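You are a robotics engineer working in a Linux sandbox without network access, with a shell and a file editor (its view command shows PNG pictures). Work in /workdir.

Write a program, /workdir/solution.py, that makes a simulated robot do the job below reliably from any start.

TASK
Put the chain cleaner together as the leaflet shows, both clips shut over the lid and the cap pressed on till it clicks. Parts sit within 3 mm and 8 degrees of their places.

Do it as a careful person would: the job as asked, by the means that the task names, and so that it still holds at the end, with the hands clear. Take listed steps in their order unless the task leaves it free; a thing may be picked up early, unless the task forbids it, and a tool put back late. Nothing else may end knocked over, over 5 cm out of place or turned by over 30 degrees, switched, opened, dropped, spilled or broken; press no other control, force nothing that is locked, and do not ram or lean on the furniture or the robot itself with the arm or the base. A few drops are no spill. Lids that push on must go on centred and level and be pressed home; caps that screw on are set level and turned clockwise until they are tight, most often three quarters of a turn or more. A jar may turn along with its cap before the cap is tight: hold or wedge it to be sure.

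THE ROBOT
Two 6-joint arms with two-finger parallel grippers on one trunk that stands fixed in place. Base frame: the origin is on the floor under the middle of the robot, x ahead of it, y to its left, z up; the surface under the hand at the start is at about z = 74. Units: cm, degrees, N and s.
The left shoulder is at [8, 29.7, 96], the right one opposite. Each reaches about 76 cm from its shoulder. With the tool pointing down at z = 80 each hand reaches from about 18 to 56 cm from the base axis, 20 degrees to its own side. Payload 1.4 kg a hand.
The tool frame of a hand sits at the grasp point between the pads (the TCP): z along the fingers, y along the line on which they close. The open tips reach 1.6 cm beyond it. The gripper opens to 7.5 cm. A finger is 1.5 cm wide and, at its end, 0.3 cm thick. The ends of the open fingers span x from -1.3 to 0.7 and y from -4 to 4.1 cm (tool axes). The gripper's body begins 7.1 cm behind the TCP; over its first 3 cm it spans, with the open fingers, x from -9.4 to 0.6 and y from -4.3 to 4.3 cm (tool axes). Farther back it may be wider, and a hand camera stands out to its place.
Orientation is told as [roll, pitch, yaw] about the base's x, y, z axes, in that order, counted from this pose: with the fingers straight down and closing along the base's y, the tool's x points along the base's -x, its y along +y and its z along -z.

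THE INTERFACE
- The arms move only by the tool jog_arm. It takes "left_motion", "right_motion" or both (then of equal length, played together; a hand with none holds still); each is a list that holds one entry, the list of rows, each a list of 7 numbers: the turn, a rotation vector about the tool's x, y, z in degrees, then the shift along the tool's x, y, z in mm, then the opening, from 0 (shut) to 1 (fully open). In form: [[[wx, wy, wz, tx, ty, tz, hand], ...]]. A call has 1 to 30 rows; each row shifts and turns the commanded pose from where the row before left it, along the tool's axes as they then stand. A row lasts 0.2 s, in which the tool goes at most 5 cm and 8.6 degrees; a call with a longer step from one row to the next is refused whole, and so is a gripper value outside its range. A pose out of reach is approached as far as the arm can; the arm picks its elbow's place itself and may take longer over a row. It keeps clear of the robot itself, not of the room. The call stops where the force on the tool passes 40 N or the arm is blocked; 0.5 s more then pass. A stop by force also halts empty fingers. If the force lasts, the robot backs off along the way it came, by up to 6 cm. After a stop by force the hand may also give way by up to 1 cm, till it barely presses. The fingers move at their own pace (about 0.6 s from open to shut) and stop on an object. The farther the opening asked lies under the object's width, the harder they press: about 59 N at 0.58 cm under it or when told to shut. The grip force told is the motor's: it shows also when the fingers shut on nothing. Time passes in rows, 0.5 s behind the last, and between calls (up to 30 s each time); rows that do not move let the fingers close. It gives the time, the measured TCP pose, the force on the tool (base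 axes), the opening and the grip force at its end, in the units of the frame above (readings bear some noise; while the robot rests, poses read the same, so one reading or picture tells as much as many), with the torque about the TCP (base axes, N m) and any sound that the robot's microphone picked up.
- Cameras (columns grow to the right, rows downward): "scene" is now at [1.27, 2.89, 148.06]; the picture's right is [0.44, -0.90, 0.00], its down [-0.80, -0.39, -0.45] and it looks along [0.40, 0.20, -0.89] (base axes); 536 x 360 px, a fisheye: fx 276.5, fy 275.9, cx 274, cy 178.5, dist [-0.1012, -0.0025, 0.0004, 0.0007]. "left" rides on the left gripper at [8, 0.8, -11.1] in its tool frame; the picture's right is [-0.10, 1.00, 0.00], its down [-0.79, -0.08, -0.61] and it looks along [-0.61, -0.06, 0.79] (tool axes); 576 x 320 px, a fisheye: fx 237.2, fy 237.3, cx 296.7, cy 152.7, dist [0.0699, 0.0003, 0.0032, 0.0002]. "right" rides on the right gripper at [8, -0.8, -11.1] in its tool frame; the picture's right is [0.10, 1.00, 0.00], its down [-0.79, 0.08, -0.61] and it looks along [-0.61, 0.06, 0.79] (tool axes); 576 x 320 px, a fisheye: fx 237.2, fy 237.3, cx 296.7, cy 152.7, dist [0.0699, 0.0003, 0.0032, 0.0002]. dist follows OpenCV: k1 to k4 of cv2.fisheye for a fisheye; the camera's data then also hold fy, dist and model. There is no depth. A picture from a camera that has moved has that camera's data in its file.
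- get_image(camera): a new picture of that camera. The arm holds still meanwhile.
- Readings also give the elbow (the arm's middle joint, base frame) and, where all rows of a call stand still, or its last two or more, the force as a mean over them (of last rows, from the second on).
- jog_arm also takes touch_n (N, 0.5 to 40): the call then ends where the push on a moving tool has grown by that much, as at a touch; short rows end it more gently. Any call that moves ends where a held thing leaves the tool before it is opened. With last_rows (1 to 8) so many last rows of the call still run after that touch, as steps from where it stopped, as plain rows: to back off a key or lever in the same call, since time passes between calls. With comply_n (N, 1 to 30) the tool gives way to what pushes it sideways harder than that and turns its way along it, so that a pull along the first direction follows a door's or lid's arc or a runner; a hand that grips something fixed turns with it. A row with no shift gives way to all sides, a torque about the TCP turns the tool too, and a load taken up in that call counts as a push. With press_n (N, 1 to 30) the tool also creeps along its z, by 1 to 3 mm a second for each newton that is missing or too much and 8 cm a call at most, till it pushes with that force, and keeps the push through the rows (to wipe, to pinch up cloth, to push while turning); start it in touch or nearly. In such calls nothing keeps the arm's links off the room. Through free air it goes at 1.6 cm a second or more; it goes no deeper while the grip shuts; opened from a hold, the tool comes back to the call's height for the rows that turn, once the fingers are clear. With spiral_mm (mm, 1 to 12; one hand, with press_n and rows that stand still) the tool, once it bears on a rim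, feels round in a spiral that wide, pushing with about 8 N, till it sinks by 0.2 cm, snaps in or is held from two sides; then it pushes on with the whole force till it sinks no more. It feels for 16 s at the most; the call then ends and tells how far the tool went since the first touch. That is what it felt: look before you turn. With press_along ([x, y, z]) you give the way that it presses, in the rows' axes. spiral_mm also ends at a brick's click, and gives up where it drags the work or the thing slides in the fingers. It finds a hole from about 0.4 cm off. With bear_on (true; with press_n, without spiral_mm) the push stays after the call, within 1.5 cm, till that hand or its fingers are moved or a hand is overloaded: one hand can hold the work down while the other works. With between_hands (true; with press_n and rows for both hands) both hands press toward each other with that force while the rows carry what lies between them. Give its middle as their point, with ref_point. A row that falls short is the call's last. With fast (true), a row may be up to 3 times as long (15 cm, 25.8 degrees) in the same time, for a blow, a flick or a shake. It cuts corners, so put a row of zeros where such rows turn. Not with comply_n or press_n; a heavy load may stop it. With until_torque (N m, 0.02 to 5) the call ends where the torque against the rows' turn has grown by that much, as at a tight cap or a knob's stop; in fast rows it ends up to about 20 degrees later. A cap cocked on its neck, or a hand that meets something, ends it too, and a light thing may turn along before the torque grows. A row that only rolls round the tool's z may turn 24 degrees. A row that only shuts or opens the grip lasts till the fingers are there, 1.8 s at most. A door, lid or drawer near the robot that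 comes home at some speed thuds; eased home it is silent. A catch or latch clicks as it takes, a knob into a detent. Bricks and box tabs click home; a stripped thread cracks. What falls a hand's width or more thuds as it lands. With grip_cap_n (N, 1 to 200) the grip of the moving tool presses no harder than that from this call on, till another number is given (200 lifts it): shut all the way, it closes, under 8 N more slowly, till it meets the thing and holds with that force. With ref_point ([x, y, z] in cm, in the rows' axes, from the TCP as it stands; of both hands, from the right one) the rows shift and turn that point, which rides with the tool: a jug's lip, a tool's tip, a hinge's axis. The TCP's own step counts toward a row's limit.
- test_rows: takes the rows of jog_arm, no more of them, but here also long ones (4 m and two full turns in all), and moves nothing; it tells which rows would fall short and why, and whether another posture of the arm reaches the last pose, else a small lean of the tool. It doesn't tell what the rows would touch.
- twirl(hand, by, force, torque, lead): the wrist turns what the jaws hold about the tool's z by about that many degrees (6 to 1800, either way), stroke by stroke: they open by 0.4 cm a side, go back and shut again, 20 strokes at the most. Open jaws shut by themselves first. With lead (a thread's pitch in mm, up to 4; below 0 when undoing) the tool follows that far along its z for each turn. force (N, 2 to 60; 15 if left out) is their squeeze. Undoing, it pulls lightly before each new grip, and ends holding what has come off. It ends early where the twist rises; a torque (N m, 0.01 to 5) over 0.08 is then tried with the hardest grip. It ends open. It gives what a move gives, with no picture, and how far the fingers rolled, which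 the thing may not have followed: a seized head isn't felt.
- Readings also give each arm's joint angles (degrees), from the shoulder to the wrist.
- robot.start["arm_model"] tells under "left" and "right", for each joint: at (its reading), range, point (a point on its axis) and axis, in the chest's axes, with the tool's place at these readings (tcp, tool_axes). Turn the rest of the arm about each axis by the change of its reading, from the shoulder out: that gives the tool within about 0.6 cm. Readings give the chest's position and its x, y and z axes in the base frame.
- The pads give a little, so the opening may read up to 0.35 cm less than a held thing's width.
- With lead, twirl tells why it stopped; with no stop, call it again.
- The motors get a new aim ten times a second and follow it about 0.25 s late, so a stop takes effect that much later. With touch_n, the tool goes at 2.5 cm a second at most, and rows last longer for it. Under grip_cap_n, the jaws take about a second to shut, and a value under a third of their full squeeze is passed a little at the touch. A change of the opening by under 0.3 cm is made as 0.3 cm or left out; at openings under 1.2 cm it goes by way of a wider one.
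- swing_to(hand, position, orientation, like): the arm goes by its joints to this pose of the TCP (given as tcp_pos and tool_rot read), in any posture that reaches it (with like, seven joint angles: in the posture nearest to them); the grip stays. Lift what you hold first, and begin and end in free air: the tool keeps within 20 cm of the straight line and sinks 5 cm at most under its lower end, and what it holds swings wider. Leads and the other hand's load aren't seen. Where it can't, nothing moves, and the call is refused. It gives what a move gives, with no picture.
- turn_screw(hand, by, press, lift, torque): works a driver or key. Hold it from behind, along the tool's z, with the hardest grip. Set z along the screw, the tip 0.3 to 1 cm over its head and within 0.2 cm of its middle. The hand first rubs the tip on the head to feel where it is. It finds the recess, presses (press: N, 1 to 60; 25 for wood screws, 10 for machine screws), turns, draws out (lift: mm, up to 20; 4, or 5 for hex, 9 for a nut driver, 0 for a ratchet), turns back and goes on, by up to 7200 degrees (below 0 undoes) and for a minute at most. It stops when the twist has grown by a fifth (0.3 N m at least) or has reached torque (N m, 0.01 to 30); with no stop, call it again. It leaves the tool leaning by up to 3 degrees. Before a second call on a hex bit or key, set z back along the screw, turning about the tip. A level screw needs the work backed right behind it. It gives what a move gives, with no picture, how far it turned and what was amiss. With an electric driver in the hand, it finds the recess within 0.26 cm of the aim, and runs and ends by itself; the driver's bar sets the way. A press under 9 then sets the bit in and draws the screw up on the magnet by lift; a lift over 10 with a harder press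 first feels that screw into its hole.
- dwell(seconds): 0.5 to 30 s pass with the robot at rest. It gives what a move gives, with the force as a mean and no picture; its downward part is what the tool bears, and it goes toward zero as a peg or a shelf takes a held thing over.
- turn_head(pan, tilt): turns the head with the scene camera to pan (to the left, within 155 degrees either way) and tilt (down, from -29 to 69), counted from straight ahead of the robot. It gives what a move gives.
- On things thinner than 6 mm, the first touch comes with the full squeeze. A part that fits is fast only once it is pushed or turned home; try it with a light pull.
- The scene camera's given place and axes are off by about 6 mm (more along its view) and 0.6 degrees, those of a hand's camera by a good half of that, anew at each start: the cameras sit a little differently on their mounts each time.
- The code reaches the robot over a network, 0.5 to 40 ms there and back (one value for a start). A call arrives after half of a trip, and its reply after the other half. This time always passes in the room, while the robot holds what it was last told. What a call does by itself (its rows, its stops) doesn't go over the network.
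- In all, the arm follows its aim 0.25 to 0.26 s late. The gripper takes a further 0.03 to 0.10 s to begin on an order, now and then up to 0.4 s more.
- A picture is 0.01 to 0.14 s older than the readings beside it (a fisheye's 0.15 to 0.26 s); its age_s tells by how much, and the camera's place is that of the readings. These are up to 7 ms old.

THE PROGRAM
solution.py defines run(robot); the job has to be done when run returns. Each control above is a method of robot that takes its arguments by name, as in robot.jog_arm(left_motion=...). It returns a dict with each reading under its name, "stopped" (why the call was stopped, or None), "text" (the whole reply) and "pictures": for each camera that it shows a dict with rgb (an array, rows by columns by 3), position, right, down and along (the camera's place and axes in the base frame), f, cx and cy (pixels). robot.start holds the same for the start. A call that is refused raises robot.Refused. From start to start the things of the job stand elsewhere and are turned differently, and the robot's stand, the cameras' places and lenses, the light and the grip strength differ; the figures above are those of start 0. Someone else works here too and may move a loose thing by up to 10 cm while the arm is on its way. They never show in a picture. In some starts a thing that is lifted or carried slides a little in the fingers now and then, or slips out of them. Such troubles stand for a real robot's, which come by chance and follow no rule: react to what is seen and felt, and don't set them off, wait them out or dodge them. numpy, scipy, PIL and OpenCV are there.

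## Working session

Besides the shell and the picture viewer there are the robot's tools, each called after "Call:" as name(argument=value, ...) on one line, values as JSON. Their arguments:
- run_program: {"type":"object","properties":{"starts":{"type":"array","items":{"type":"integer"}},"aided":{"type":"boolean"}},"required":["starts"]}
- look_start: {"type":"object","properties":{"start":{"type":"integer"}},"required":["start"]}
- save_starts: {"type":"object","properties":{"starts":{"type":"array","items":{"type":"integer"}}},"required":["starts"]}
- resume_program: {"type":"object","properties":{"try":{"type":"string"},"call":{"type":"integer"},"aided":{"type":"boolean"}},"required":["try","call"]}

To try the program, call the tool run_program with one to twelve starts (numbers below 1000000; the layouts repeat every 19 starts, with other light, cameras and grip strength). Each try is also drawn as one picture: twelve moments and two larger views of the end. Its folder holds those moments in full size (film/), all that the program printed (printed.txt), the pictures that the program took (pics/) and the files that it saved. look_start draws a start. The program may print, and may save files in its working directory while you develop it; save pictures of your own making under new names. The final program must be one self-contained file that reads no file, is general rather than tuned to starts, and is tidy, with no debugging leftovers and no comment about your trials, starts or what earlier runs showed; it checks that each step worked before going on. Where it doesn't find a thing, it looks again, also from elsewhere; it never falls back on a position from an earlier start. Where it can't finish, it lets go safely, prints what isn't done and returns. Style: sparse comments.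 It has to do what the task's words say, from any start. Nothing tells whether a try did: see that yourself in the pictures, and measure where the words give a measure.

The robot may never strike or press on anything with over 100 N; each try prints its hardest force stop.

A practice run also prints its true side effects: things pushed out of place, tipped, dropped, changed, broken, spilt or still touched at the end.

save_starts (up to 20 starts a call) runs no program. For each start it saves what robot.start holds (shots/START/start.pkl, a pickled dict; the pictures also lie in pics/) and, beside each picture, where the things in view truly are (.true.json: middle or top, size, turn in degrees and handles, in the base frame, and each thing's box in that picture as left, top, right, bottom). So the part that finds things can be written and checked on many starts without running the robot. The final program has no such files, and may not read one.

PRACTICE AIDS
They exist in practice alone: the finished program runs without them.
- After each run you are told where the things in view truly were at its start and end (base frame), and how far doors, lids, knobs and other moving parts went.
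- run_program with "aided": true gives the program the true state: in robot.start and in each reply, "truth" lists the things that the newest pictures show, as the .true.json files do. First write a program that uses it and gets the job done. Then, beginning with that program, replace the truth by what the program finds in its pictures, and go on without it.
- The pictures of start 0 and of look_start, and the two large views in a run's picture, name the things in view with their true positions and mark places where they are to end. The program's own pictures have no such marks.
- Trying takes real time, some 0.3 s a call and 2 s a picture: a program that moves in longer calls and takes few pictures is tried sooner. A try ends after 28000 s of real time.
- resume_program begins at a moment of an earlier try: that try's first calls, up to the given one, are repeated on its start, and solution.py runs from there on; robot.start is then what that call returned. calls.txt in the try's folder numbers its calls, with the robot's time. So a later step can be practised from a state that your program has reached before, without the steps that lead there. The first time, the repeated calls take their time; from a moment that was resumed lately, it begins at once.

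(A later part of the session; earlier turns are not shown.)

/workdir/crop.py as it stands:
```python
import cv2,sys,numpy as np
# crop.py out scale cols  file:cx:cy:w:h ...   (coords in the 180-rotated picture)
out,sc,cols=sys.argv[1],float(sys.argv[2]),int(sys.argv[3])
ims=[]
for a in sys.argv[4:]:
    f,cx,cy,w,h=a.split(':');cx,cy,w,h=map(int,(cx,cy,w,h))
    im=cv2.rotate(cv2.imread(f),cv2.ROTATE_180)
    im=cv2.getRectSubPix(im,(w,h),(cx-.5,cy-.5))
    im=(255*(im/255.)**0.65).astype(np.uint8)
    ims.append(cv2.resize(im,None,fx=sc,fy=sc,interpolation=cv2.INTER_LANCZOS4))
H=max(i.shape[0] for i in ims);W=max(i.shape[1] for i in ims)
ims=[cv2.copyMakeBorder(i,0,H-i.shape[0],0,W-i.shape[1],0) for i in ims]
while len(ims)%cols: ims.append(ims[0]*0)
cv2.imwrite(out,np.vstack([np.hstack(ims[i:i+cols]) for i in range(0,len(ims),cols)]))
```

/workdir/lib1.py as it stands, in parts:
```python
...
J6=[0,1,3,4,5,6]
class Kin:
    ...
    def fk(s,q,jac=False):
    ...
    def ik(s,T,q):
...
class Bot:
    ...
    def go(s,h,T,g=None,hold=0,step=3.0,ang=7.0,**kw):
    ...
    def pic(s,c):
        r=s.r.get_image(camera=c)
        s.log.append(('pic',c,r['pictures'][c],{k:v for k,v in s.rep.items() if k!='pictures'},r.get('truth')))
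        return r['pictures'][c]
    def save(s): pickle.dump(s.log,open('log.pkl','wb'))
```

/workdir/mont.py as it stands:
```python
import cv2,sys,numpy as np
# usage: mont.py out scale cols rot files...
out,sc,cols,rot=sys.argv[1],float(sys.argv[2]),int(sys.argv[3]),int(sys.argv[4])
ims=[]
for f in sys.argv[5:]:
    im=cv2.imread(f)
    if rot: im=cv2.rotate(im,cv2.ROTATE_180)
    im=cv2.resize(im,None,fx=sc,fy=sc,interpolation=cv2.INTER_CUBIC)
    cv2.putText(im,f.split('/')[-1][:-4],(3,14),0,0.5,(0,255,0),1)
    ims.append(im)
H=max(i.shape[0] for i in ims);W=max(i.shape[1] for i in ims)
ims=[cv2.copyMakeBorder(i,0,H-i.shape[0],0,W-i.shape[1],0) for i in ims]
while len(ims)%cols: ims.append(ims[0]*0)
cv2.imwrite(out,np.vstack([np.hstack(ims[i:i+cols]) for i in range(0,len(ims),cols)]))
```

```bash
cd /workdir; cat lib1.py > solution.py; cat >> solution.py <<'E'
def run(robot):
    b=Bot(robot)
    for h in ('left','right'):
        k=b.kin[h]
        b.go(h,k.fk(np.array([-45,-5,100,85,90,0.])),hold=1)
    for pan,tilt in ((10,58),(35,55),(-15,55),(10,40)):
        b.rep=robot.turn_head(pan=pan,tilt=tilt)
        robot.dwell(seconds=0.5)
        b.pic('scene')
    h='left';k=b.kin[h]
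    q0=np.array([20,33,95,52,90,20.])
    b.go(h,k.fk(np.array([20,-5,100,85,90,0.])))
    b.go(h,k.fk(q0),hold=1)
    sg=np.array([0.5,1,-1,1,1,1.])
    seq=np.r_[np.arange(0,3,0.2),np.arange(3,-3,-0.2),np.arange(-3,1.5,0.3),1.5+0.05*np.arange(20)]
    for s in seq:
        b.go(h,k.fk(q0+sg*s))
    for i in range(4):
        b.go(h,k.fk(q0+sg*s),hold=5)
    b.save()
E
```

```text
(no output)
```

Call:
run_program(starts=[10,11,12,13,14,15,16,17,18], aided=true)

```text
start 10: the program ran to its end; ended at 85 s after 100 calls; force stops 0; side effects: none; picture: runs/007_start10/film.png
truly, at the start (base frame, cm): blue cleaner tub middle [52.5, 26.0, 76.4], turned 153.0 degrees; round magnet middle [49.9, 13.2, 75.1], turned 53.0 degrees; yellow sponge middle [41.6, -4.2, 76.7], turned 53.0 degrees; brush wheel middle [44.6, 10.3, 75.6], turned 7.0 degrees; paddle wheel middle [27.8, 7.8, 75.6], turned -83.0 degrees; brush wheel middle [60.3, 4.8, 75.6], turned -97.0 degrees; clear cleaner lid middle [70.2, 8.2, 75.8], turned -41.0 degrees; black handle middle [37.9, 30.3, 75.1], turned 153.0 degrees; orange filler cap middle [46.9, -13.3, 74.6], turned -49.0 degrees; back orange clip middle [49.4, 21.8, 77.6], turned to 80.0 degrees (shut 0.0, open 80.0); scrap tray middle [25.7, 41.0, 75.1], turned -45.0 degrees; front orange clip middle [53.0, 28.9, 77.6], turned to 80.0 degrees (shut 0.0, open 80.0); new seal middle [17.1, 44.7, 74.5], turned -45.0 degrees; worn seal middle [22.8, 50.4, 74.5], turned -45.0 degrees; twenty-one tooth sprocket middle [55.5, -21.7, 77.7], turned -62.0 degrees; leaflet middle [64.8, 40.6, 87.3], turned -43.0 degrees
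truly, at the end (base frame, cm): blue cleaner tub middle [52.5, 26.0, 76.4], turned 153.0 degrees; round magnet middle [49.9, 13.2, 75.1], turned 53.0 degrees; yellow sponge middle [41.6, -4.2, 76.7], turned 53.0 degrees; brush wheel middle [44.6, 10.3, 75.6], turned 7.0 degrees; paddle wheel middle [27.8, 7.8, 75.6], turned -83.0 degrees; brush wheel middle [60.3, 4.8, 75.6], turned -97.0 degrees; clear cleaner lid middle [70.2, 8.2, 75.8], turned -41.0 degrees; black handle middle [37.9, 30.3, 75.1], turned 153.0 degrees; orange filler cap middle [46.9, -13.3, 74.6], turned -49.0 degrees; back orange clip middle [49.4, 21.8, 77.6], turned to 80.0 degrees (shut 0.0, open 80.0); front orange clip middle [53.0, 28.9, 77.6], turned to 80.0 degrees (shut 0.0, open 80.0); scrap tray middle [25.7, 41.0, 75.1], turned -45.0 degrees; leaflet middle [64.8, 40.6, 87.3], turned -43.0 degrees; new seal middle [17.1, 44.7, 74.5], turned -45.0 degrees; worn seal middle [22.8, 50.4, 74.5], turned -45.0 degrees; sixteen tooth sprocket middle [63.3, -13.6, 77.7], turned -74.0 degrees
truly, parts that move: back orange clip turns from 0 (shut) to 80 (open) degrees: 80 at the start, 80 to 80 on the way, 80 at the end; front orange clip turns from 0 (shut) to 80 (open) degrees: 80 at the start, 80 to 80 on the way, 80 at the end

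start 11: the program ran to its end; ended at 87 s after 100 calls; force stops 0; side effects: none; picture: runs/007_start11/film.png
truly, at the start (base frame, cm): blue cleaner tub middle [51.0, 8.8, 76.4], turned 80.0 degrees; round magnet middle [41.9, -1.0, 75.1], turned -62.0 degrees; yellow sponge middle [30.5, 14.0, 76.7], turned 75.0 degrees; brush wheel middle [39.6, 28.6, 75.6], turned 177.0 degrees; paddle wheel middle [62.5, 15.6, 75.6], turned 162.0 degrees; brush wheel middle [57.6, -9.8, 75.6], turned -15.0 degrees; clear cleaner lid middle [37.1, -12.0, 75.8], turned 14.0 degrees; black handle middle [47.3, 28.8, 75.1], turned -149.0 degrees; orange filler cap middle [48.3, -13.6, 74.6], turned -113.0 degrees; sixteen tooth sprocket middle [35.1, -24.4, 77.7], turned -119.0 degrees; twenty-one tooth sprocket middle [23.9, -24.6, 77.7], turned -107.0 degrees; back orange clip middle [46.1, 10.5, 77.6], turned to 80.0 degrees (shut 0.0, open 80.0); thirteen tooth sprocket middle [44.5, -25.2, 77.7], turned -112.0 degrees; fifteen tooth sprocket middle [34.1, -34.4, 77.7], turned -83.0 degrees; nineteen tooth sprocket middle [23.5, -36.0, 77.7], turned -104.0 degrees; front orange clip middle [54.0, 9.2, 77.6], turned to 80.0 degrees (shut 0.0, open 80.0)
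truly, at the end (base frame, cm): blue cleaner tub middle [51.0, 8.8, 76.4], turned 80.0 degrees; round magnet middle [41.9, -1.0, 75.1], turned -62.0 degrees; yellow sponge middle [30.5, 14.0, 76.7], turned 75.0 degrees; brush wheel middle [39.6, 28.6, 75.6], turned 177.0 degrees; paddle wheel middle [62.5, 15.6, 75.6], turned 162.0 degrees; brush wheel middle [57.6, -9.8, 75.6], turned -15.0 degrees; clear cleaner lid middle [37.1, -12.0, 75.8], turned 14.0 degrees; black handle middle [47.3, 28.8, 75.1], turned -149.0 degrees; orange filler cap middle [48.3, -13.6, 74.6], turned -113.0 degrees; back orange clip middle [46.1, 10.5, 77.6], turned to 80.0 degrees (shut 0.0, open 80.0); front orange clip middle [54.0, 9.2, 77.6], turned to 80.0 degrees (shut 0.0, open 80.0); seventeen tooth sprocket middle [23.3, -46.2, 77.7], turned -68.0 degrees; nineteen tooth sprocket middle [23.5, -36.0, 77.7], turned -104.0 degrees; blue spacer middle [22.3, -55.7, 77.1], turned -90.0 degrees; scrap tray middle [47.2, 40.8, 75.1], turned -90.0 degrees; fourteen tooth sprocket middle [33.5, -44.6, 77.7], turned -74.0 degrees
truly, parts that move: back orange clip turns from 0 (shut) to 80 (open) degrees: 80 at the start, 80 to 80 on the way, 80 at the end; front orange clip turns from 0 (shut) to 80 (open) degrees: 80 at the start, 80 to 80 on the way, 80 at the end

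start 12: the program ran to its end; ended at 86 s after 100 calls; force stops 0; side effects: none; picture: runs/007_start12/film.png
truly, at the start (base frame, cm): blue cleaner tub middle [47.9, -5.1, 76.4], turned -97.0 degrees; round magnet middle [45.6, -16.3, 75.1], turned 14.0 degrees; yellow sponge middle [56.0, 0.0, 76.7], turned -42.0 degrees; brush wheel middle [29.5, -3.6, 75.6], turned -150.0 degrees; paddle wheel middle [47.9, 15.0, 75.6], turned -22.0 degrees; brush wheel middle [38.2, 2.0, 75.6], turned 122.0 degrees; clear cleaner lid middle [54.2, -27.7, 75.8], turned -99.0 degrees; black handle middle [54.4, 14.8, 75.1], turned 6.0 degrees; orange filler cap middle [44.9, -22.5, 74.6], turned 19.0 degrees; front orange clip middle [45.0, -5.6, 77.6], turned to 80.0 degrees (shut 0.0, open 80.0); sixteen tooth sprocket middle [35.1, -39.4, 77.7], turned -119.0 degrees; twenty-one tooth sprocket middle [23.9, -39.6, 77.7], turned -107.0 degrees; thirteen tooth sprocket middle [44.5, -40.2, 77.7], turned -112.0 degrees; scrap tray middle [47.2, 25.8, 75.1], turned -90.0 degrees; fifteen tooth sprocket middle [34.1, -49.4, 77.7], turned -83.0 degrees; new seal middle [43.7, 34.5, 74.5], turned -90.0 degrees
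truly, at the end (base frame, cm): blue cleaner tub middle [47.9, -5.1, 76.4], turned -97.0 degrees; round magnet middle [45.6, -16.3, 75.1], turned 14.0 degrees; yellow sponge middle [56.0, 0.0, 76.7], turned -42.0 degrees; brush wheel middle [29.5, -3.6, 75.6], turned -150.0 degrees; paddle wheel middle [47.9, 15.0, 75.6], turned -22.0 degrees; brush wheel middle [38.2, 2.0, 75.6], turned 122.0 degrees; clear cleaner lid middle [54.2, -27.7, 75.8], turned -99.0 degrees; black handle middle [54.4, 14.8, 75.1], turned 6.0 degrees; orange filler cap middle [44.9, -22.5, 74.6], turned 19.0 degrees; scrap tray middle [47.2, 25.8, 75.1], turned -90.0 degrees; new seal middle [43.7, 34.5, 74.5], turned -90.0 degrees; front orange clip middle [45.0, -5.6, 77.6], turned to 80.0 degrees (shut 0.0, open 80.0); worn seal middle [51.7, 34.5, 74.5], turned -90.0 degrees; twenty-one tooth sprocket middle [23.9, -39.6, 77.7], turned -107.0 degrees; nineteen tooth sprocket middle [23.5, -51.0, 77.7], turned -104.0 degrees; back orange clip middle [52.9, -6.5, 77.6], turned to 80.0 degrees (shut 0.0, open 80.0)
truly, parts that move: front orange clip turns from 0 (shut) to 80 (open) degrees: 80 at the start, 80 to 80 on the way, 80 at the end; back orange clip turns from 0 (shut) to 80 (open) degrees: 80 at the start, 80 to 80 on the way, 80 at the end

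start 13: the program ran to its end; ended at 84 s after 100 calls; force stops 0; side effects: none; picture: runs/007_start13/film.png
truly, at the start (base frame, cm): blue cleaner tub middle [44.1, 18.9, 76.4], turned 97.0 degrees; round magnet middle [62.0, 5.6, 75.1], turned -118.0 degrees; yellow sponge middle [46.1, -9.6, 76.7], turned 161.0 degrees; brush wheel middle [62.4, 38.3, 75.6], turned 162.0 degrees; paddle wheel middle [62.2, 21.3, 75.6], turned 86.0 degrees; brush wheel middle [45.8, -0.6, 75.6], turned -149.0 degrees; clear cleaner lid middle [55.1, -2.8, 75.8], turned 97.0 degrees; black handle middle [52.7, 28.0, 75.1], turned -4.0 degrees; orange filler cap middle [39.7, -1.0, 74.6], turned -141.0 degrees; seventeen tooth sprocket middle [28.3, -41.2, 77.7], turned -68.0 degrees; blue spacer middle [27.3, -50.7, 77.1], turned -90.0 degrees; fourteen tooth sprocket middle [38.5, -39.6, 77.7], turned -74.0 degrees; blue spacer middle [33.7, -50.7, 77.1], turned -90.0 degrees; nineteen tooth sprocket middle [28.5, -31.0, 77.7], turned -104.0 degrees; blue spacer middle [40.1, -50.7, 77.1], turned -90.0 degrees; fifteen tooth sprocket middle [39.1, -29.4, 77.7], turned -83.0 degrees
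truly, at the end (base frame, cm): blue cleaner tub middle [44.1, 18.9, 76.4], turned 97.0 degrees; round magnet middle [62.0, 5.6, 75.1], turned -118.0 degrees; yellow sponge middle [46.1, -9.6, 76.7], turned 161.0 degrees; brush wheel middle [62.4, 38.3, 75.6], turned 162.0 degrees; brush wheel middle [45.8, -0.6, 75.6], turned -149.0 degrees; clear cleaner lid middle [55.1, -2.8, 75.8], turned 97.0 degrees; black handle middle [52.7, 28.0, 75.1], turned -4.0 degrees; orange filler cap middle [39.7, -1.0, 74.6], turned -141.0 degrees; back orange clip middle [38.9, 19.1, 77.6], turned to 80.0 degrees (shut 0.0, open 80.0); front orange clip middle [46.8, 20.1, 77.6], turned to 80.0 degrees (shut 0.0, open 80.0); seventeen tooth sprocket middle [28.3, -41.2, 77.7], turned -68.0 degrees; blue spacer middle [27.3, -50.7, 77.1], turned -90.0 degrees; blue spacer middle [33.7, -50.7, 77.1], turned -90.0 degrees; nineteen tooth sprocket middle [28.5, -31.0, 77.7], turned -104.0 degrees; fourteen tooth sprocket middle [38.5, -39.6, 77.7], turned -74.0 degrees; spacer board middle [33.7, -57.0, 75.7], turned -90.0 degrees
truly, parts that move: back orange clip turns from 0 (shut) to 80 (open) degrees: 80 at the start, 80 to 80 on the way, 80 at the end; front orange clip turns from 0 (shut) to 80 (open) degrees: 80 at the start, 80 to 80 on the way, 80 at the end

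start 14: the program ran to its end; ended at 87 s after 100 calls; force stops 0; side effects: none; picture: runs/007_start14/film.png
truly, at the start (base frame, cm): blue cleaner tub middle [44.8, 26.8, 76.4], turned -179.0 degrees; round magnet middle [48.1, 13.3, 75.1], turned 70.0 degrees; yellow sponge middle [30.2, 20.7, 76.7], turned 32.0 degrees; brush wheel middle [35.1, 37.1, 75.6], turned 31.0 degrees; paddle wheel middle [52.4, 38.8, 75.6], turned 22.0 degrees; brush wheel middle [32.9, 49.8, 75.6], turned -43.0 degrees; clear cleaner lid middle [59.0, 8.3, 75.8], turned 72.0 degrees; black handle middle [55.1, 47.5, 75.1], turned -35.0 degrees; orange filler cap middle [45.0, 38.5, 74.6], turned -167.0 degrees; twenty-one tooth sprocket middle [23.9, -4.6, 77.7], turned -107.0 degrees; sixteen tooth sprocket middle [35.1, -4.4, 77.7], turned -119.0 degrees; fifteen tooth sprocket middle [34.1, -14.4, 77.7], turned -83.0 degrees; nineteen tooth sprocket middle [23.5, -16.0, 77.7], turned -104.0 degrees; thirteen tooth sprocket middle [44.5, -5.2, 77.7], turned -112.0 degrees; sprocket board middle [33.7, -15.0, 76.0], turned -90.0 degrees; twelve tooth sprocket middle [43.7, -14.8, 77.7], turned -121.0 degrees
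truly, at the end (base frame, cm): blue cleaner tub middle [44.8, 26.8, 76.4], turned -179.0 degrees; yellow sponge middle [30.2, 20.7, 76.7], turned 32.0 degrees; brush wheel middle [35.1, 37.1, 75.6], turned 31.0 degrees; paddle wheel middle [52.4, 38.8, 75.6], turned 22.0 degrees; brush wheel middle [32.9, 49.8, 75.6], turned -43.0 degrees; clear cleaner lid middle [59.0, 8.3, 75.8], turned 72.0 degrees; black handle middle [55.1, 47.5, 75.1], turned -35.0 degrees; orange filler cap middle [45.0, 38.5, 74.6], turned -167.0 degrees; back orange clip middle [44.0, 21.7, 77.6], turned to 80.0 degrees (shut 0.0, open 80.0); front orange clip middle [43.8, 29.6, 77.6], turned to 80.0 degrees (shut 0.0, open 80.0); sixteen tooth sprocket middle [35.1, -4.4, 77.7], turned -119.0 degrees; thirteen tooth sprocket middle [44.5, -5.2, 77.7], turned -112.0 degrees; blue spacer middle [22.3, -35.7, 77.1], turned -90.0 degrees; twenty-one tooth sprocket middle [23.9, -4.6, 77.7], turned -107.0 degrees; blue spacer middle [28.7, -35.7, 77.1], turned -90.0 degrees; spacer board middle [28.7, -42.0, 75.7], turned -90.0 degrees
truly, parts that move: front orange clip turns from 0 (shut) to 80 (open) degrees: 80 at the start, 80 to 80 on the way, 80 at the end; back orange clip turns from 0 (shut) to 80 (open) degrees: 80 at the start, 80 to 80 on the way, 80 at the end

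start 15: the program ran to its end; ended at 87 s after 100 calls; force stops 0; side effects: none; picture: runs/007_start15/film.png
truly, at the start (base frame, cm): blue cleaner tub middle [51.5, 7.7, 76.4], turned -18.0 degrees; round magnet middle [47.2, -9.9, 75.1], turned 123.0 degrees; yellow sponge middle [69.1, 13.1, 76.7], turned -115.0 degrees; brush wheel middle [69.6, 21.9, 75.6], turned 151.0 degrees; paddle wheel middle [49.6, -3.4, 75.6], turned -68.0 degrees; brush wheel middle [57.0, 27.7, 75.6], turned -49.0 degrees; clear cleaner lid middle [67.9, -9.3, 75.8], turned -78.0 degrees; black handle middle [43.2, 32.3, 75.1], turned 11.0 degrees; twenty-one tooth sprocket middle [33.9, -24.6, 77.7], turned -107.0 degrees; sixteen tooth sprocket middle [45.1, -24.4, 77.7], turned -119.0 degrees; nineteen tooth sprocket middle [33.5, -36.0, 77.7], turned -104.0 degrees; fifteen tooth sprocket middle [44.1, -34.4, 77.7], turned -83.0 degrees; front orange clip middle [51.4, 4.7, 77.6], turned to 80.0 degrees (shut 0.0, open 80.0); thirteen tooth sprocket middle [54.5, -25.2, 77.7], turned -112.0 degrees; sprocket board middle [43.7, -35.0, 76.0], turned -90.0 degrees; new seal middle [53.7, 49.5, 74.5], turned -90.0 degrees
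truly, at the end (base frame, cm): blue cleaner tub middle [51.5, 7.7, 76.4], turned -18.0 degrees; round magnet middle [47.2, -9.9, 75.1], turned 123.0 degrees; yellow sponge middle [69.1, 13.1, 76.7], turned -115.0 degrees; paddle wheel middle [49.6, -3.4, 75.6], turned -68.0 degrees; clear cleaner lid middle [67.9, -9.3, 75.8], turned -78.0 degrees; black handle middle [43.2, 32.3, 75.1], turned 11.0 degrees; orange filler cap middle [65.2, 7.6, 74.6], turned 138.0 degrees; front orange clip middle [51.4, 4.7, 77.6], turned to 80.0 degrees (shut 0.0, open 80.0); seventeen tooth sprocket middle [33.3, -46.2, 77.7], turned -68.0 degrees; nineteen tooth sprocket middle [33.5, -36.0, 77.7], turned -104.0 degrees; blue spacer middle [32.3, -55.7, 77.1], turned -90.0 degrees; scrap tray middle [57.2, 40.8, 75.1], turned -90.0 degrees; blue spacer middle [38.7, -55.7, 77.1], turned -90.0 degrees; fourteen tooth sprocket middle [43.5, -44.6, 77.7], turned -74.0 degrees; twenty-one tooth sprocket middle [33.9, -24.6, 77.7], turned -107.0 degrees; fifteen tooth sprocket middle [44.1, -34.4, 77.7], turned -83.0 degrees
truly, parts that move: front orange clip turns from 0 (shut) to 80 (open) degrees: 80 at the start, 80 to 80 on the way, 80 at the end

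start 16: the program ran to its end; ended at 86 s after 100 calls; force stops 0; side effects: none; picture: runs/007_start16/film.png
truly, at the start (base frame, cm): blue cleaner tub middle [42.1, 6.2, 76.4], turned -102.0 degrees; round magnet middle [32.7, 23.8, 75.1], turned -80.0 degrees; yellow sponge middle [57.6, -8.2, 76.7], turned 118.0 degrees; brush wheel middle [45.6, 24.0, 75.6], turned -51.0 degrees; paddle wheel middle [57.8, 25.4, 75.6], turned -37.0 degrees; brush wheel middle [55.8, 4.0, 75.6], turned -48.0 degrees; clear cleaner lid middle [71.1, 8.8, 75.8], turned 129.0 degrees; black handle middle [36.9, 32.6, 75.1], turned 1.0 degrees; orange filler cap middle [50.4, 17.1, 74.6], turned 80.0 degrees; front orange clip middle [39.1, 5.9, 77.6], turned to 80.0 degrees (shut 0.0, open 80.0); back orange clip middle [46.9, 4.3, 77.6], turned to 80.0 degrees (shut 0.0, open 80.0); scrap tray middle [25.7, 41.0, 75.1], turned -45.0 degrees; twenty-one tooth sprocket middle [55.5, -21.7, 77.7], turned -62.0 degrees; new seal middle [17.1, 44.7, 74.5], turned -45.0 degrees; sixteen tooth sprocket middle [63.3, -13.6, 77.7], turned -74.0 degrees; worn seal middle [22.8, 50.3, 74.5], turned -45.0 degrees
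truly, at the end (base frame, cm): blue cleaner tub middle [42.1, 6.2, 76.4], turned -102.0 degrees; round magnet middle [32.7, 23.8, 75.1], turned -80.0 degrees; yellow sponge middle [57.6, -8.2, 76.7], turned 118.0 degrees; brush wheel middle [45.6, 24.0, 75.6], turned -51.0 degrees; paddle wheel middle [57.8, 25.4, 75.6], turned -37.0 degrees; brush wheel middle [55.8, 4.0, 75.6], turned -48.0 degrees; clear cleaner lid middle [71.1, 8.8, 75.8], turned 129.0 degrees; black handle middle [36.9, 32.6, 75.1], turned 1.0 degrees; orange filler cap middle [50.4, 17.1, 74.6], turned 80.0 degrees; front orange clip middle [39.1, 5.9, 77.6], turned to 80.0 degrees (shut 0.0, open 80.0); back orange clip middle [46.9, 4.3, 77.6], turned to 80.0 degrees (shut 0.0, open 80.0); scrap tray middle [25.7, 41.0, 75.1], turned -45.0 degrees; leaflet middle [67.6, 38.7, 87.3], turned -37.0 degrees; new seal middle [17.1, 44.7, 74.5], turned -45.0 degrees; worn seal middle [22.8, 50.3, 74.5], turned -45.0 degrees; sixteen tooth sprocket middle [63.3, -13.6, 77.7], turned -74.0 degrees
truly, parts that move: front orange clip turns from 0 (shut) to 80 (open) degrees: 80 at the start, 80 to 80 on the way, 80 at the end; back orange clip turns from 0 (shut) to 80 (open) degrees: 80 at the start, 80 to 80 on the way, 80 at the end

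start 17: the program ran to its end; ended at 84 s after 100 calls; force stops 0; side effects: none; picture: runs/007_start17/film.png
truly, at the start (base frame, cm): blue cleaner tub middle [41.2, 14.0, 76.4], turned 7.0 degrees; round magnet middle [49.7, 2.4, 75.1], turned 75.0 degrees; yellow sponge middle [56.7, -11.2, 76.7], turned 18.0 degrees; brush wheel middle [40.9, 25.7, 75.6], turned 146.0 degrees; paddle wheel middle [52.0, 22.2, 75.6], turned -4.0 degrees; brush wheel middle [48.5, 36.3, 75.6], turned -94.0 degrees; clear cleaner lid middle [33.2, 1.4, 75.8], turned 12.0 degrees; black handle middle [27.3, 34.5, 75.1], turned 19.0 degrees; orange filler cap middle [57.8, 16.2, 74.6], turned -121.0 degrees; back orange clip middle [41.5, 19.2, 77.6], turned to 80.0 degrees (shut 0.0, open 80.0); twenty-one tooth sprocket middle [23.9, -14.6, 77.7], turned -107.0 degrees; sixteen tooth sprocket middle [35.1, -14.4, 77.7], turned -119.0 degrees; front orange clip middle [42.4, 11.3, 77.6], turned to 80.0 degrees (shut 0.0, open 80.0); thirteen tooth sprocket middle [44.5, -15.2, 77.7], turned -112.0 degrees; fifteen tooth sprocket middle [34.1, -24.4, 77.7], turned -83.0 degrees; nineteen tooth sprocket middle [23.5, -26.0, 77.7], turned -104.0 degrees
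truly, at the end (base frame, cm): blue cleaner tub middle [41.2, 14.0, 76.4], turned 7.0 degrees; round magnet middle [49.7, 2.4, 75.1], turned 75.0 degrees; yellow sponge middle [56.7, -11.2, 76.7], turned 18.0 degrees; brush wheel middle [40.9, 25.7, 75.6], turned 146.0 degrees; paddle wheel middle [52.0, 22.2, 75.6], turned -4.0 degrees; brush wheel middle [48.5, 36.3, 75.6], turned -94.0 degrees; clear cleaner lid middle [33.2, 1.4, 75.8], turned 12.0 degrees; black handle middle [27.3, 34.5, 75.1], turned 19.0 degrees; orange filler cap middle [57.8, 16.2, 74.6], turned -121.0 degrees; back orange clip middle [41.5, 19.2, 77.6], turned to 80.0 degrees (shut 0.0, open 80.0); front orange clip middle [42.4, 11.3, 77.6], turned to 80.0 degrees (shut 0.0, open 80.0); blue spacer middle [22.3, -45.7, 77.1], turned -90.0 degrees; seventeen tooth sprocket middle [23.3, -36.2, 77.7], turned -68.0 degrees; blue spacer middle [28.7, -45.7, 77.1], turned -90.0 degrees; fourteen tooth sprocket middle [33.5, -34.6, 77.7], turned -74.0 degrees; blue spacer middle [35.1, -45.7, 77.1], turned -90.0 degrees
truly, parts that move: back orange clip turns from 0 (shut) to 80 (open) degrees: 80 at the start, 80 to 80 on the way, 80 at the end; front orange clip turns from 0 (shut) to 80 (open) degrees: 80 at the start, 80 to 80 on the way, 80 at the end

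start 18: the program ran to its end; ended at 86 s after 100 calls; force stops 0; side effects: none; picture: runs/007_start18/film.png
truly, at the start (base frame, cm): blue cleaner tub middle [43.2, 18.4, 76.4], turned -160.0 degrees; round magnet middle [48.6, 4.7, 75.1], turned -113.0 degrees; yellow sponge middle [65.0, 24.3, 76.7], turned 115.0 degrees; brush wheel middle [61.1, 42.9, 75.6], turned 20.0 degrees; paddle wheel middle [59.2, 26.8, 75.6], turned 13.0 degrees; brush wheel middle [36.4, 43.0, 75.6], turned -60.0 degrees; clear cleaner lid middle [60.3, 1.8, 75.8], turned -72.0 degrees; black handle middle [51.0, 31.9, 75.1], turned -64.0 degrees; twenty-one tooth sprocket middle [28.9, -9.6, 77.7], turned -107.0 degrees; front orange clip middle [41.4, 20.9, 77.6], turned to 80.0 degrees (shut 0.0, open 80.0); sixteen tooth sprocket middle [40.1, -9.4, 77.7], turned -119.0 degrees; nineteen tooth sprocket middle [28.5, -21.0, 77.7], turned -104.0 degrees; fifteen tooth sprocket middle [39.1, -19.4, 77.7], turned -83.0 degrees; back orange clip middle [44.1, 13.4, 77.6], turned to 80.0 degrees (shut 0.0, open 80.0); thirteen tooth sprocket middle [49.5, -10.2, 77.7], turned -112.0 degrees; sprocket board middle [38.7, -20.0, 76.0], turned -90.0 degrees
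truly, at the end (base frame, cm): blue cleaner tub middle [43.2, 18.4, 76.4], turned -160.0 degrees; round magnet middle [48.6, 4.7, 75.1], turned -113.0 degrees; yellow sponge middle [65.0, 24.3, 76.7], turned 115.0 degrees; brush wheel middle [61.1, 42.9, 75.6], turned 20.0 degrees; paddle wheel middle [59.2, 26.8, 75.6], turned 13.0 degrees; brush wheel middle [36.4, 43.0, 75.6], turned -60.0 degrees; clear cleaner lid middle [60.3, 1.8, 75.8], turned -72.0 degrees; black handle middle [51.0, 31.9, 75.1], turned -64.0 degrees; front orange clip middle [41.4, 20.9, 77.6], turned to 80.0 degrees (shut 0.0, open 80.0); back orange clip middle [44.1, 13.4, 77.6], turned to 80.0 degrees (shut 0.0, open 80.0); blue spacer middle [27.3, -40.7, 77.1], turned -90.0 degrees; sixteen tooth sprocket middle [40.1, -9.4, 77.7], turned -119.0 degrees; twenty-one tooth sprocket middle [28.9, -9.6, 77.7], turned -107.0 degrees; blue spacer middle [33.7, -40.7, 77.1], turned -90.0 degrees; seventeen tooth sprocket middle [28.3, -31.2, 77.7], turned -68.0 degrees; thirteen tooth sprocket middle [49.5, -10.2, 77.7], turned -112.0 degrees
truly, parts that move: front orange clip turns from 0 (shut) to 80 (open) degrees: 80 at the start, 80 to 80 on the way, 80 at the end; back orange clip turns from 0 (shut) to 80 (open) degrees: 80 at the start, 80 to 80 on the way, 80 at the end
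```

```bash
cd /workdir
python3 - <<'E'
from lib1 import *
np.set_printoptions(precision=2,suppress=True,linewidth=170)
import glob
lay={}
for n in range(19):
    d=f'runs/006_start{n}' if n<10 else f'runs/007_start{n}'
    L=pickle.load(open(d+'/log.pkl','rb'));T={}
    for e in L:
        if e[0]=='pic':
            for t in e[4]: T[(t['name'],tuple(t['centre']))]=t
    lay[n]=list(T.values())
    s=''
    for t in lay[n]:
        if any(w in t['name'] for w in ('wheel','handle','filler','magnet','sponge','lid','tub')):
            c=np.array(t['centre'][:2]);a=np.linalg.norm(c-[6,30]);b=np.linalg.norm(c-[6,-30])
            s+=f" {t['name'].split()[-1][:3]}:{a:.0f}/{b:.0f}"
    print(n,s)
pickle.dump(lay,open('lay.pkl','wb'))
print(sorted(set(t['name'] for n in lay for t in lay[n])))
for n in (10,13):
  S=pickle.load(open(f'shots/{n}/start.pkl','rb'));k=Kin(S,'left')
  L=[e for e in pickle.load(open(f'runs/007_start{n}/log.pkl','rb')) if e[0]=='go'][3:]
  q0=np.array([20,33,95,52,90,20.])
  for e in (L[::2] if n==10 else L[58:]):
    rep=e[3];q=np.array(rep['left_joint angles'])[J6]
    qc,_=k.ik(e[2],q)
    print(np.round(qc-q0,2)[1],q-q0,qc-q,rep['left_tcp_pos'])
E
```

```text
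0  tub:33/53 mag:48/39 spo:39/65 whe:55/62 whe:43/50 whe:47/62 lid:57/46 han:28/65 cap:37/48
1  tub:44/49 mag:45/58 spo:71/87 whe:35/79 whe:43/64 whe:35/67 lid:58/67 han:17/59 cap:56/46
2  tub:45/60 mag:55/47 spo:61/49 whe:41/69 whe:58/85 whe:55/68 lid:63/56 han:60/65
3  tub:34/57 mag:71/63 spo:56/63 whe:50/65 whe:58/79 whe:45/56 lid:62/56 han:49/75 cap:36/39
4  tub:49/79 mag:40/60 spo:36/55 whe:68/101 whe:49/62 whe:33/76 lid:58/68 han:35/71 cap:67/62
5  tub:52/60 mag:67/56 spo:60/57 whe:51/48 whe:43/48 whe:34/61 lid:47/32 han:43/68 cap:39/55
6  tub:31/54 mag:34/42 spo:57/59 whe:54/71 whe:48/51 whe:30/68 lid:61/53 han:40/66 cap:38/48
7  tub:47/52 mag:37/57 spo:52/41 whe:27/47 whe:34/79 whe:31/58 lid:57/67 han:38/67
8  tub:38/65 mag:44/80 spo:27/57 whe:33/79 whe:54/84 whe:56/77 lid:54/60 han:54/70 cap:61/69
9  tub:47/61 mag:63/56 spo:34/62 whe:64/84 whe:59/48 whe:62/73 lid:71/68 han:44/74 cap:73/56
10  tub:47/73 mag:47/62 spo:49/44 whe:43/56 whe:31/44 whe:60/64 lid:68/75 han:32/68 cap:60/44
11  tub:50/59 mag:47/46 spo:29/50 whe:34/68 whe:58/73 whe:65/55 lid:52/36 han:41/72 cap:61/45
12  tub:55/49 mag:61/42 spo:58/58 whe:41/35 whe:45/61 whe:43/45 lid:75/48 han:51/66 cap:65/40
13  tub:40/62 mag:61/66 spo:56/45 whe:57/89 whe:57/76 whe:50/49 lid:59/56 han:47/74 cap:46/44
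14  tub:39/69 mag:45/60 spo:26/56 whe:30/73 whe:47/83 whe:33/84 lid:57/65 han:52/92 cap:40/79
15  tub:51/59 mag:57/46 spo:65/76 whe:64/82 whe:55/51 whe:51/77 lid:73/65 han:37/73
16  tub:43/51 mag:27/60 spo:64/56 whe:40/67 whe:52/76 whe:56/60 lid:68/76 han:31/70 cap:46/65
17  tub:39/56 mag:52/54 spo:65/54 whe:35/66 whe:47/70 whe:43/79 lid:39/42 han:22/68 cap:54/69
18  tub:39/61 mag:50/55 spo:59/80 whe:57/91 whe:53/78 whe:33/79 lid:61/63 han:45/77
['back orange clip', 'black handle', 'blue cleaner tub', 'blue spacer', 'brush wheel', 'clear cleaner lid', 'fifteen tooth sprocket', 'fourteen tooth sprocket', 'front orange clip', 'leaflet', 'new seal', 'nineteen tooth sprocket', 'orange filler cap', 'paddle wheel', 'round magnet', 'scrap tray', 'seventeen tooth sprocket', 'sixteen tooth sprocket', 'spacer board', 'sprocket board', 'twenty-one tooth sprocket', 'worn seal', 'yellow sponge']
-0.0 [-0.2 -0.9  0.6  1.5 -0.4 -0.7] [ 0.2  0.9 -0.6 -1.5  0.4  0.7] [37.84, 16.84, 84.18]
0.2 [-0.2 -0.9  0.6  1.4 -0.3 -0.6] [ 0.3  1.1 -0.8 -1.2  0.5  0.8] [37.88, 16.83, 84.17]
0.6 [ 0.1 -0.8  0.5  1.4 -0.3 -0.3] [ 0.2  1.4 -1.1 -0.8  0.9  0.9] [37.92, 16.68, 84.16]
1.0 [ 0.3 -0.6  0.3  1.4  0.   0. ] [ 0.2  1.6 -1.3 -0.4  1.   1. ] [37.92, 16.61, 84.12]
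1.4 [ 0.4  0.1 -0.5  1.5  0.4  0.7] [ 0.3  1.3 -0.9 -0.1  1.   0.7] [38.21, 16.49, 83.94]
1.8 [ 0.6  0.7 -1.1  1.6  0.6  1.1] [ 0.3  1.1 -0.7  0.2  1.2  0.7] [38.39, 16.34, 83.83]
2.2 [ 1.   1.  -1.3  1.6  1.2  1.6] [ 0.1  1.2 -0.9  0.6  1.   0.6] [38.4, 16.23, 83.71]
2.6 [ 1.   1.3 -1.7  1.8  1.3  1.7] [ 0.3  1.3 -0.9  0.8  1.3  0.9] [38.54, 16.21, 83.67]
3.0 [ 1.1  1.6 -2.1  2.1  1.7  2. ] [ 0.4  1.4 -0.9  0.9  1.3  1. ] [38.53, 16.2, 83.62]
2.6 [ 1.1  1.6 -2.1  2.2  1.7  2. ] [ 0.2  1.  -0.5  0.4  0.9  0.6] [38.5, 16.22, 83.62]
2.2 [ 1.1  1.6 -2.   2.1  1.7  2. ] [-0.   0.6 -0.2  0.1  0.5  0.2] [38.53, 16.2, 83.62]
1.8 [ 1.   1.5 -2.   2.   1.6  1.9] [-0.1  0.3  0.2 -0.2  0.2 -0.1] [38.55, 16.21, 83.62]
1.4 [ 0.9  1.5 -1.9  1.9  1.5  1.9] [-0.2 -0.1  0.5 -0.5 -0.1 -0.5] [38.58, 16.26, 83.62]
1.0 [ 0.8  1.5 -1.9  1.9  1.5  1.9] [-0.3 -0.5  0.9 -0.9 -0.5 -0.9] [38.6, 16.35, 83.62]
0.6 [ 0.8  1.4 -1.   1.5  1.4  1.9] [-0.5 -0.8  0.4 -0.9 -0.8 -1.3] [38.27, 16.47, 83.31]
0.2 [ 0.6  1.4 -0.8  1.2  1.3  1.1] [-0.5 -1.2  0.6 -1.  -1.1 -0.9] [38.28, 16.59, 83.23]
-0.2 [ 0.6  1.4 -0.8  1.   1.2  0.9] [-0.7 -1.6  1.  -1.2 -1.4 -1.1] [38.33, 16.56, 83.22]
-0.6 [ 0.2  1.4 -0.4  0.6  0.5  0.4] [-0.5 -2.   1.  -1.2 -1.1 -1. ] [38.31, 16.65, 83.11]
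-1.0 [0.  1.  0.1 0.1 0.2 0.1] [-0.5 -2.   0.9 -1.1 -1.2 -1.1] [38.35, 16.69, 83.19]
-1.4 [-0.3  0.4  0.6 -0.4 -0.2 -0.7] [-0.4 -1.8  0.8 -1.  -1.2 -0.7] [38.4, 16.76, 83.28]
-1.8 [-0.7  0.3  0.8 -0.5 -0.7 -1.1] [-0.2 -2.1  1.  -1.3 -1.1 -0.7] [38.38, 16.93, 83.34]
-2.2 [-0.7 -0.2  1.3 -1.1 -1.  -1.3] [-0.4 -2.   0.9 -1.1 -1.2 -0.9] [38.39, 16.83, 83.4]
-2.6 [-0.9 -0.6  1.7 -1.6 -1.5 -1.6] [-0.4 -2.   0.9 -1.  -1.1 -1. ] [38.48, 16.86, 83.49]
-3.0 [-0.9 -1.1  2.1 -2.  -1.9 -2.2] [-0.6 -1.9  0.9 -1.  -1.1 -0.8] [38.43, 16.82, 83.59]
-2.4 [-0.9 -1.   2.  -2.  -1.9 -2.2] [-0.3 -1.4  0.4 -0.4 -0.5 -0.2] [38.46, 16.8, 83.59]
-1.8 [-0.8 -1.   2.1 -2.  -1.8 -2.2] [-0.1 -0.8 -0.3  0.2 -0.   0.4] [38.43, 16.72, 83.59]
-1.2 [-0.6 -1.   1.9 -1.8 -1.7 -1.9] [-0.  -0.2 -0.7  0.6  0.5  0.7] [38.4, 16.66, 83.63]
-0.6 [-0.6 -1.   1.9 -1.7 -1.6 -1.7] [ 0.3  0.4 -1.3  1.1  1.   1.1] [38.42, 16.64, 83.64]
-0.0 [-0.6 -0.9  1.1 -1.1 -1.4 -1. ] [ 0.6  0.9 -1.1  1.1  1.4  1. ] [38.61, 16.59, 83.9]
0.6 [-0.3 -0.9  0.7 -0.5 -0.6 -0.5] [ 0.6  1.5 -1.3  1.1  1.2  1.1] [38.57, 16.59, 84.02]
1.2 [ 0.1 -0.2 -0.1  0.1  0.2  0. ] [ 0.5  1.4 -1.1  1.1  1.   1.2] [38.64, 16.49, 83.92]
1.55 [ 0.4  0.  -0.2  0.4  0.6  0.4] [ 0.37  1.55 -1.35  1.15  0.95  1.15] [38.55, 16.42, 83.85]
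1.65 [ 0.4  0.  -0.2  0.4  0.6  0.4] [ 0.42  1.65 -1.45  1.25  1.05  1.25] [38.55, 16.42, 83.85]
1.75 [ 0.6  0.4 -0.7  0.7  1.   0.8] [ 0.28  1.35 -1.05  1.05  0.75  0.95] [38.59, 16.38, 83.77]
1.85 [ 0.6  0.4 -0.7  0.8  1.   0.9] [ 0.33  1.45 -1.15  1.05  0.85  0.95] [38.55, 16.38, 83.8]
1.95 [ 0.6  0.4 -0.7  0.8  1.   0.9] [ 0.37  1.55 -1.25  1.15  0.95  1.05] [38.57, 16.38, 83.8]
2.05 [ 0.6  0.4 -0.7  0.9  1.   0.9] [ 0.42  1.65 -1.35  1.15  1.05  1.15] [38.53, 16.4, 83.82]
2.15 [ 0.6  0.8 -1.3  1.3  1.4  1.1] [ 0.48  1.35 -0.85  0.85  0.75  1.05] [38.66, 16.47, 83.77]
2.25 [ 0.7  0.8 -1.3  1.3  1.4  1.2] [ 0.42  1.45 -0.95  0.95  0.85  1.05] [38.65, 16.44, 83.77]
2.35 [ 0.7  0.8 -1.3  1.3  1.4  1.2] [ 0.47  1.55 -1.05  1.05  0.95  1.15] [38.65, 16.44, 83.77]
2.45 [ 0.8  1.4 -2.   1.9  1.5  1.4] [ 0.43  1.05 -0.45  0.55  0.95  1.05] [38.68, 16.35, 83.68]
2.45 [ 0.8  1.4 -2.   1.9  1.5  1.4] [ 0.43  1.05 -0.45  0.55  0.95  1.05] [38.68, 16.35, 83.68]
2.45 [ 0.8  1.4 -2.   1.9  1.5  1.4] [ 0.43  1.05 -0.45  0.55  0.95  1.05] [38.68, 16.35, 83.68]
0.6 [-0.3 -0.8  0.5 -0.5 -0.6 -0.5] [ 0.6  1.4 -1.1  1.1  1.2  1.1] [38.71, 16.53, 84.04]
0.9 [-0.1 -0.6  0.3 -0.3 -0.3 -0.1] [ 0.55  1.5  -1.2   1.2   1.2   1.  ] [38.64, 16.51, 83.98]
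1.2 [ 0.1 -0.4  0.1  0.   0.   0.4] [ 0.5  1.6 -1.3  1.2  1.2  0.8] [38.59, 16.42, 83.92]
1.5 [ 0.1 -0.1 -0.2  0.2  0.3  0.5] [ 0.65  1.6  -1.3   1.3   1.2   1.  ] [38.61, 16.48, 83.85]
1.55 [ 0.1 -0.1 -0.2  0.2  0.3  0.5] [ 0.67  1.65 -1.35  1.35  1.25  1.05] [38.6, 16.49, 83.85]
1.6 [ 0.1 -0.1 -0.2  0.2  0.3  0.5] [ 0.7  1.7 -1.4  1.4  1.3  1.1] [38.61, 16.48, 83.85]
1.65 [ 0.2  0.  -0.2  0.3  0.5  0.8] [ 0.62  1.65 -1.45  1.35  1.15  0.85] [38.57, 16.52, 83.8]
1.7 [ 0.2  0.  -0.2  0.3  0.6  0.8] [ 0.65  1.7  -1.5   1.4   1.1   0.9 ] [38.57, 16.53, 83.8]
1.75 [ 0.3  0.  -0.2  0.3  0.6  0.9] [ 0.57  1.75 -1.55  1.45  1.15  0.85] [38.56, 16.46, 83.81]
1.8 [ 0.3  0.  -0.2  0.3  0.6  0.9] [ 0.6  1.8 -1.6  1.5  1.2  0.9] [38.57, 16.46, 83.81]
1.85 [ 0.3  0.  -0.2  0.3  0.6  0.9] [ 0.62  1.85 -1.65  1.55  1.25  0.95] [38.57, 16.46, 83.81]
1.9 [ 0.3  0.6 -0.8  1.   0.6  1. ] [ 0.65  1.3  -1.1   0.9   1.3   0.9 ] [38.56, 16.47, 83.74]
1.95 [ 0.3  0.6 -0.8  1.1  0.6  1. ] [ 0.67  1.35 -1.15  0.85  1.35  0.95] [38.51, 16.49, 83.75]
2.0 [ 0.3  0.6 -0.8  1.1  0.6  1. ] [ 0.7  1.4 -1.2  0.9  1.4  1. ] [38.51, 16.49, 83.75]
2.05 [ 0.3  0.6 -0.8  1.1  0.6  1. ] [ 0.72  1.45 -1.25  0.95  1.45  1.05] [38.51, 16.49, 83.75]
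2.1 [ 0.3  0.7 -0.9  1.1  0.6  1. ] [ 0.75  1.4  -1.2   1.    1.5   1.1 ] [38.56, 16.46, 83.72]
2.15 [ 0.4  0.8 -1.   1.3  0.8  1. ] [ 0.67  1.35 -1.15  0.85  1.35  1.15] [38.51, 16.45, 83.68]
2.2 [ 0.4  0.8 -1.   1.3  0.8  1. ] [ 0.7  1.4 -1.2  0.9  1.4  1.2] [38.51, 16.46, 83.68]
2.25 [ 0.5  0.8 -1.   1.2  1.2  1.3] [ 0.62  1.45 -1.25  1.05  1.05  0.95] [38.54, 16.49, 83.67]
2.3 [ 0.6  0.8 -1.   1.3  1.3  1.4] [ 0.55  1.5  -1.3   1.    1.    0.9 ] [38.52, 16.46, 83.68]
2.35 [ 0.6  0.8 -1.1  1.3  1.3  1.4] [ 0.57  1.55 -1.25  1.05  1.05  0.95] [38.55, 16.44, 83.69]
2.4 [ 0.6  0.8 -1.1  1.3  1.3  1.4] [ 0.6  1.6 -1.3  1.1  1.1  1. ] [38.55, 16.44, 83.69]
2.45 [ 0.6  0.8 -1.1  1.3  1.3  1.4] [ 0.62  1.65 -1.35  1.15  1.15  1.05] [38.56, 16.44, 83.69]
2.45 [ 0.6  0.8 -1.1  1.3  1.3  1.4] [ 0.62  1.65 -1.35  1.15  1.15  1.05] [38.56, 16.44, 83.69]
2.45 [ 0.6  0.8 -1.1  1.3  1.3  1.4] [ 0.62  1.65 -1.35  1.15  1.15  1.05] [38.56, 16.44, 83.69]
2.45 [ 0.6  0.8 -1.1  1.3  1.3  1.4] [ 0.62  1.65 -1.35  1.15  1.15  1.05] [38.56, 16.44, 83.69]
2.45 [ 0.6  0.8 -1.1  1.3  1.3  1.4] [ 0.62  1.65 -1.35  1.15  1.15  1.05] [38.56, 16.44, 83.69]
```

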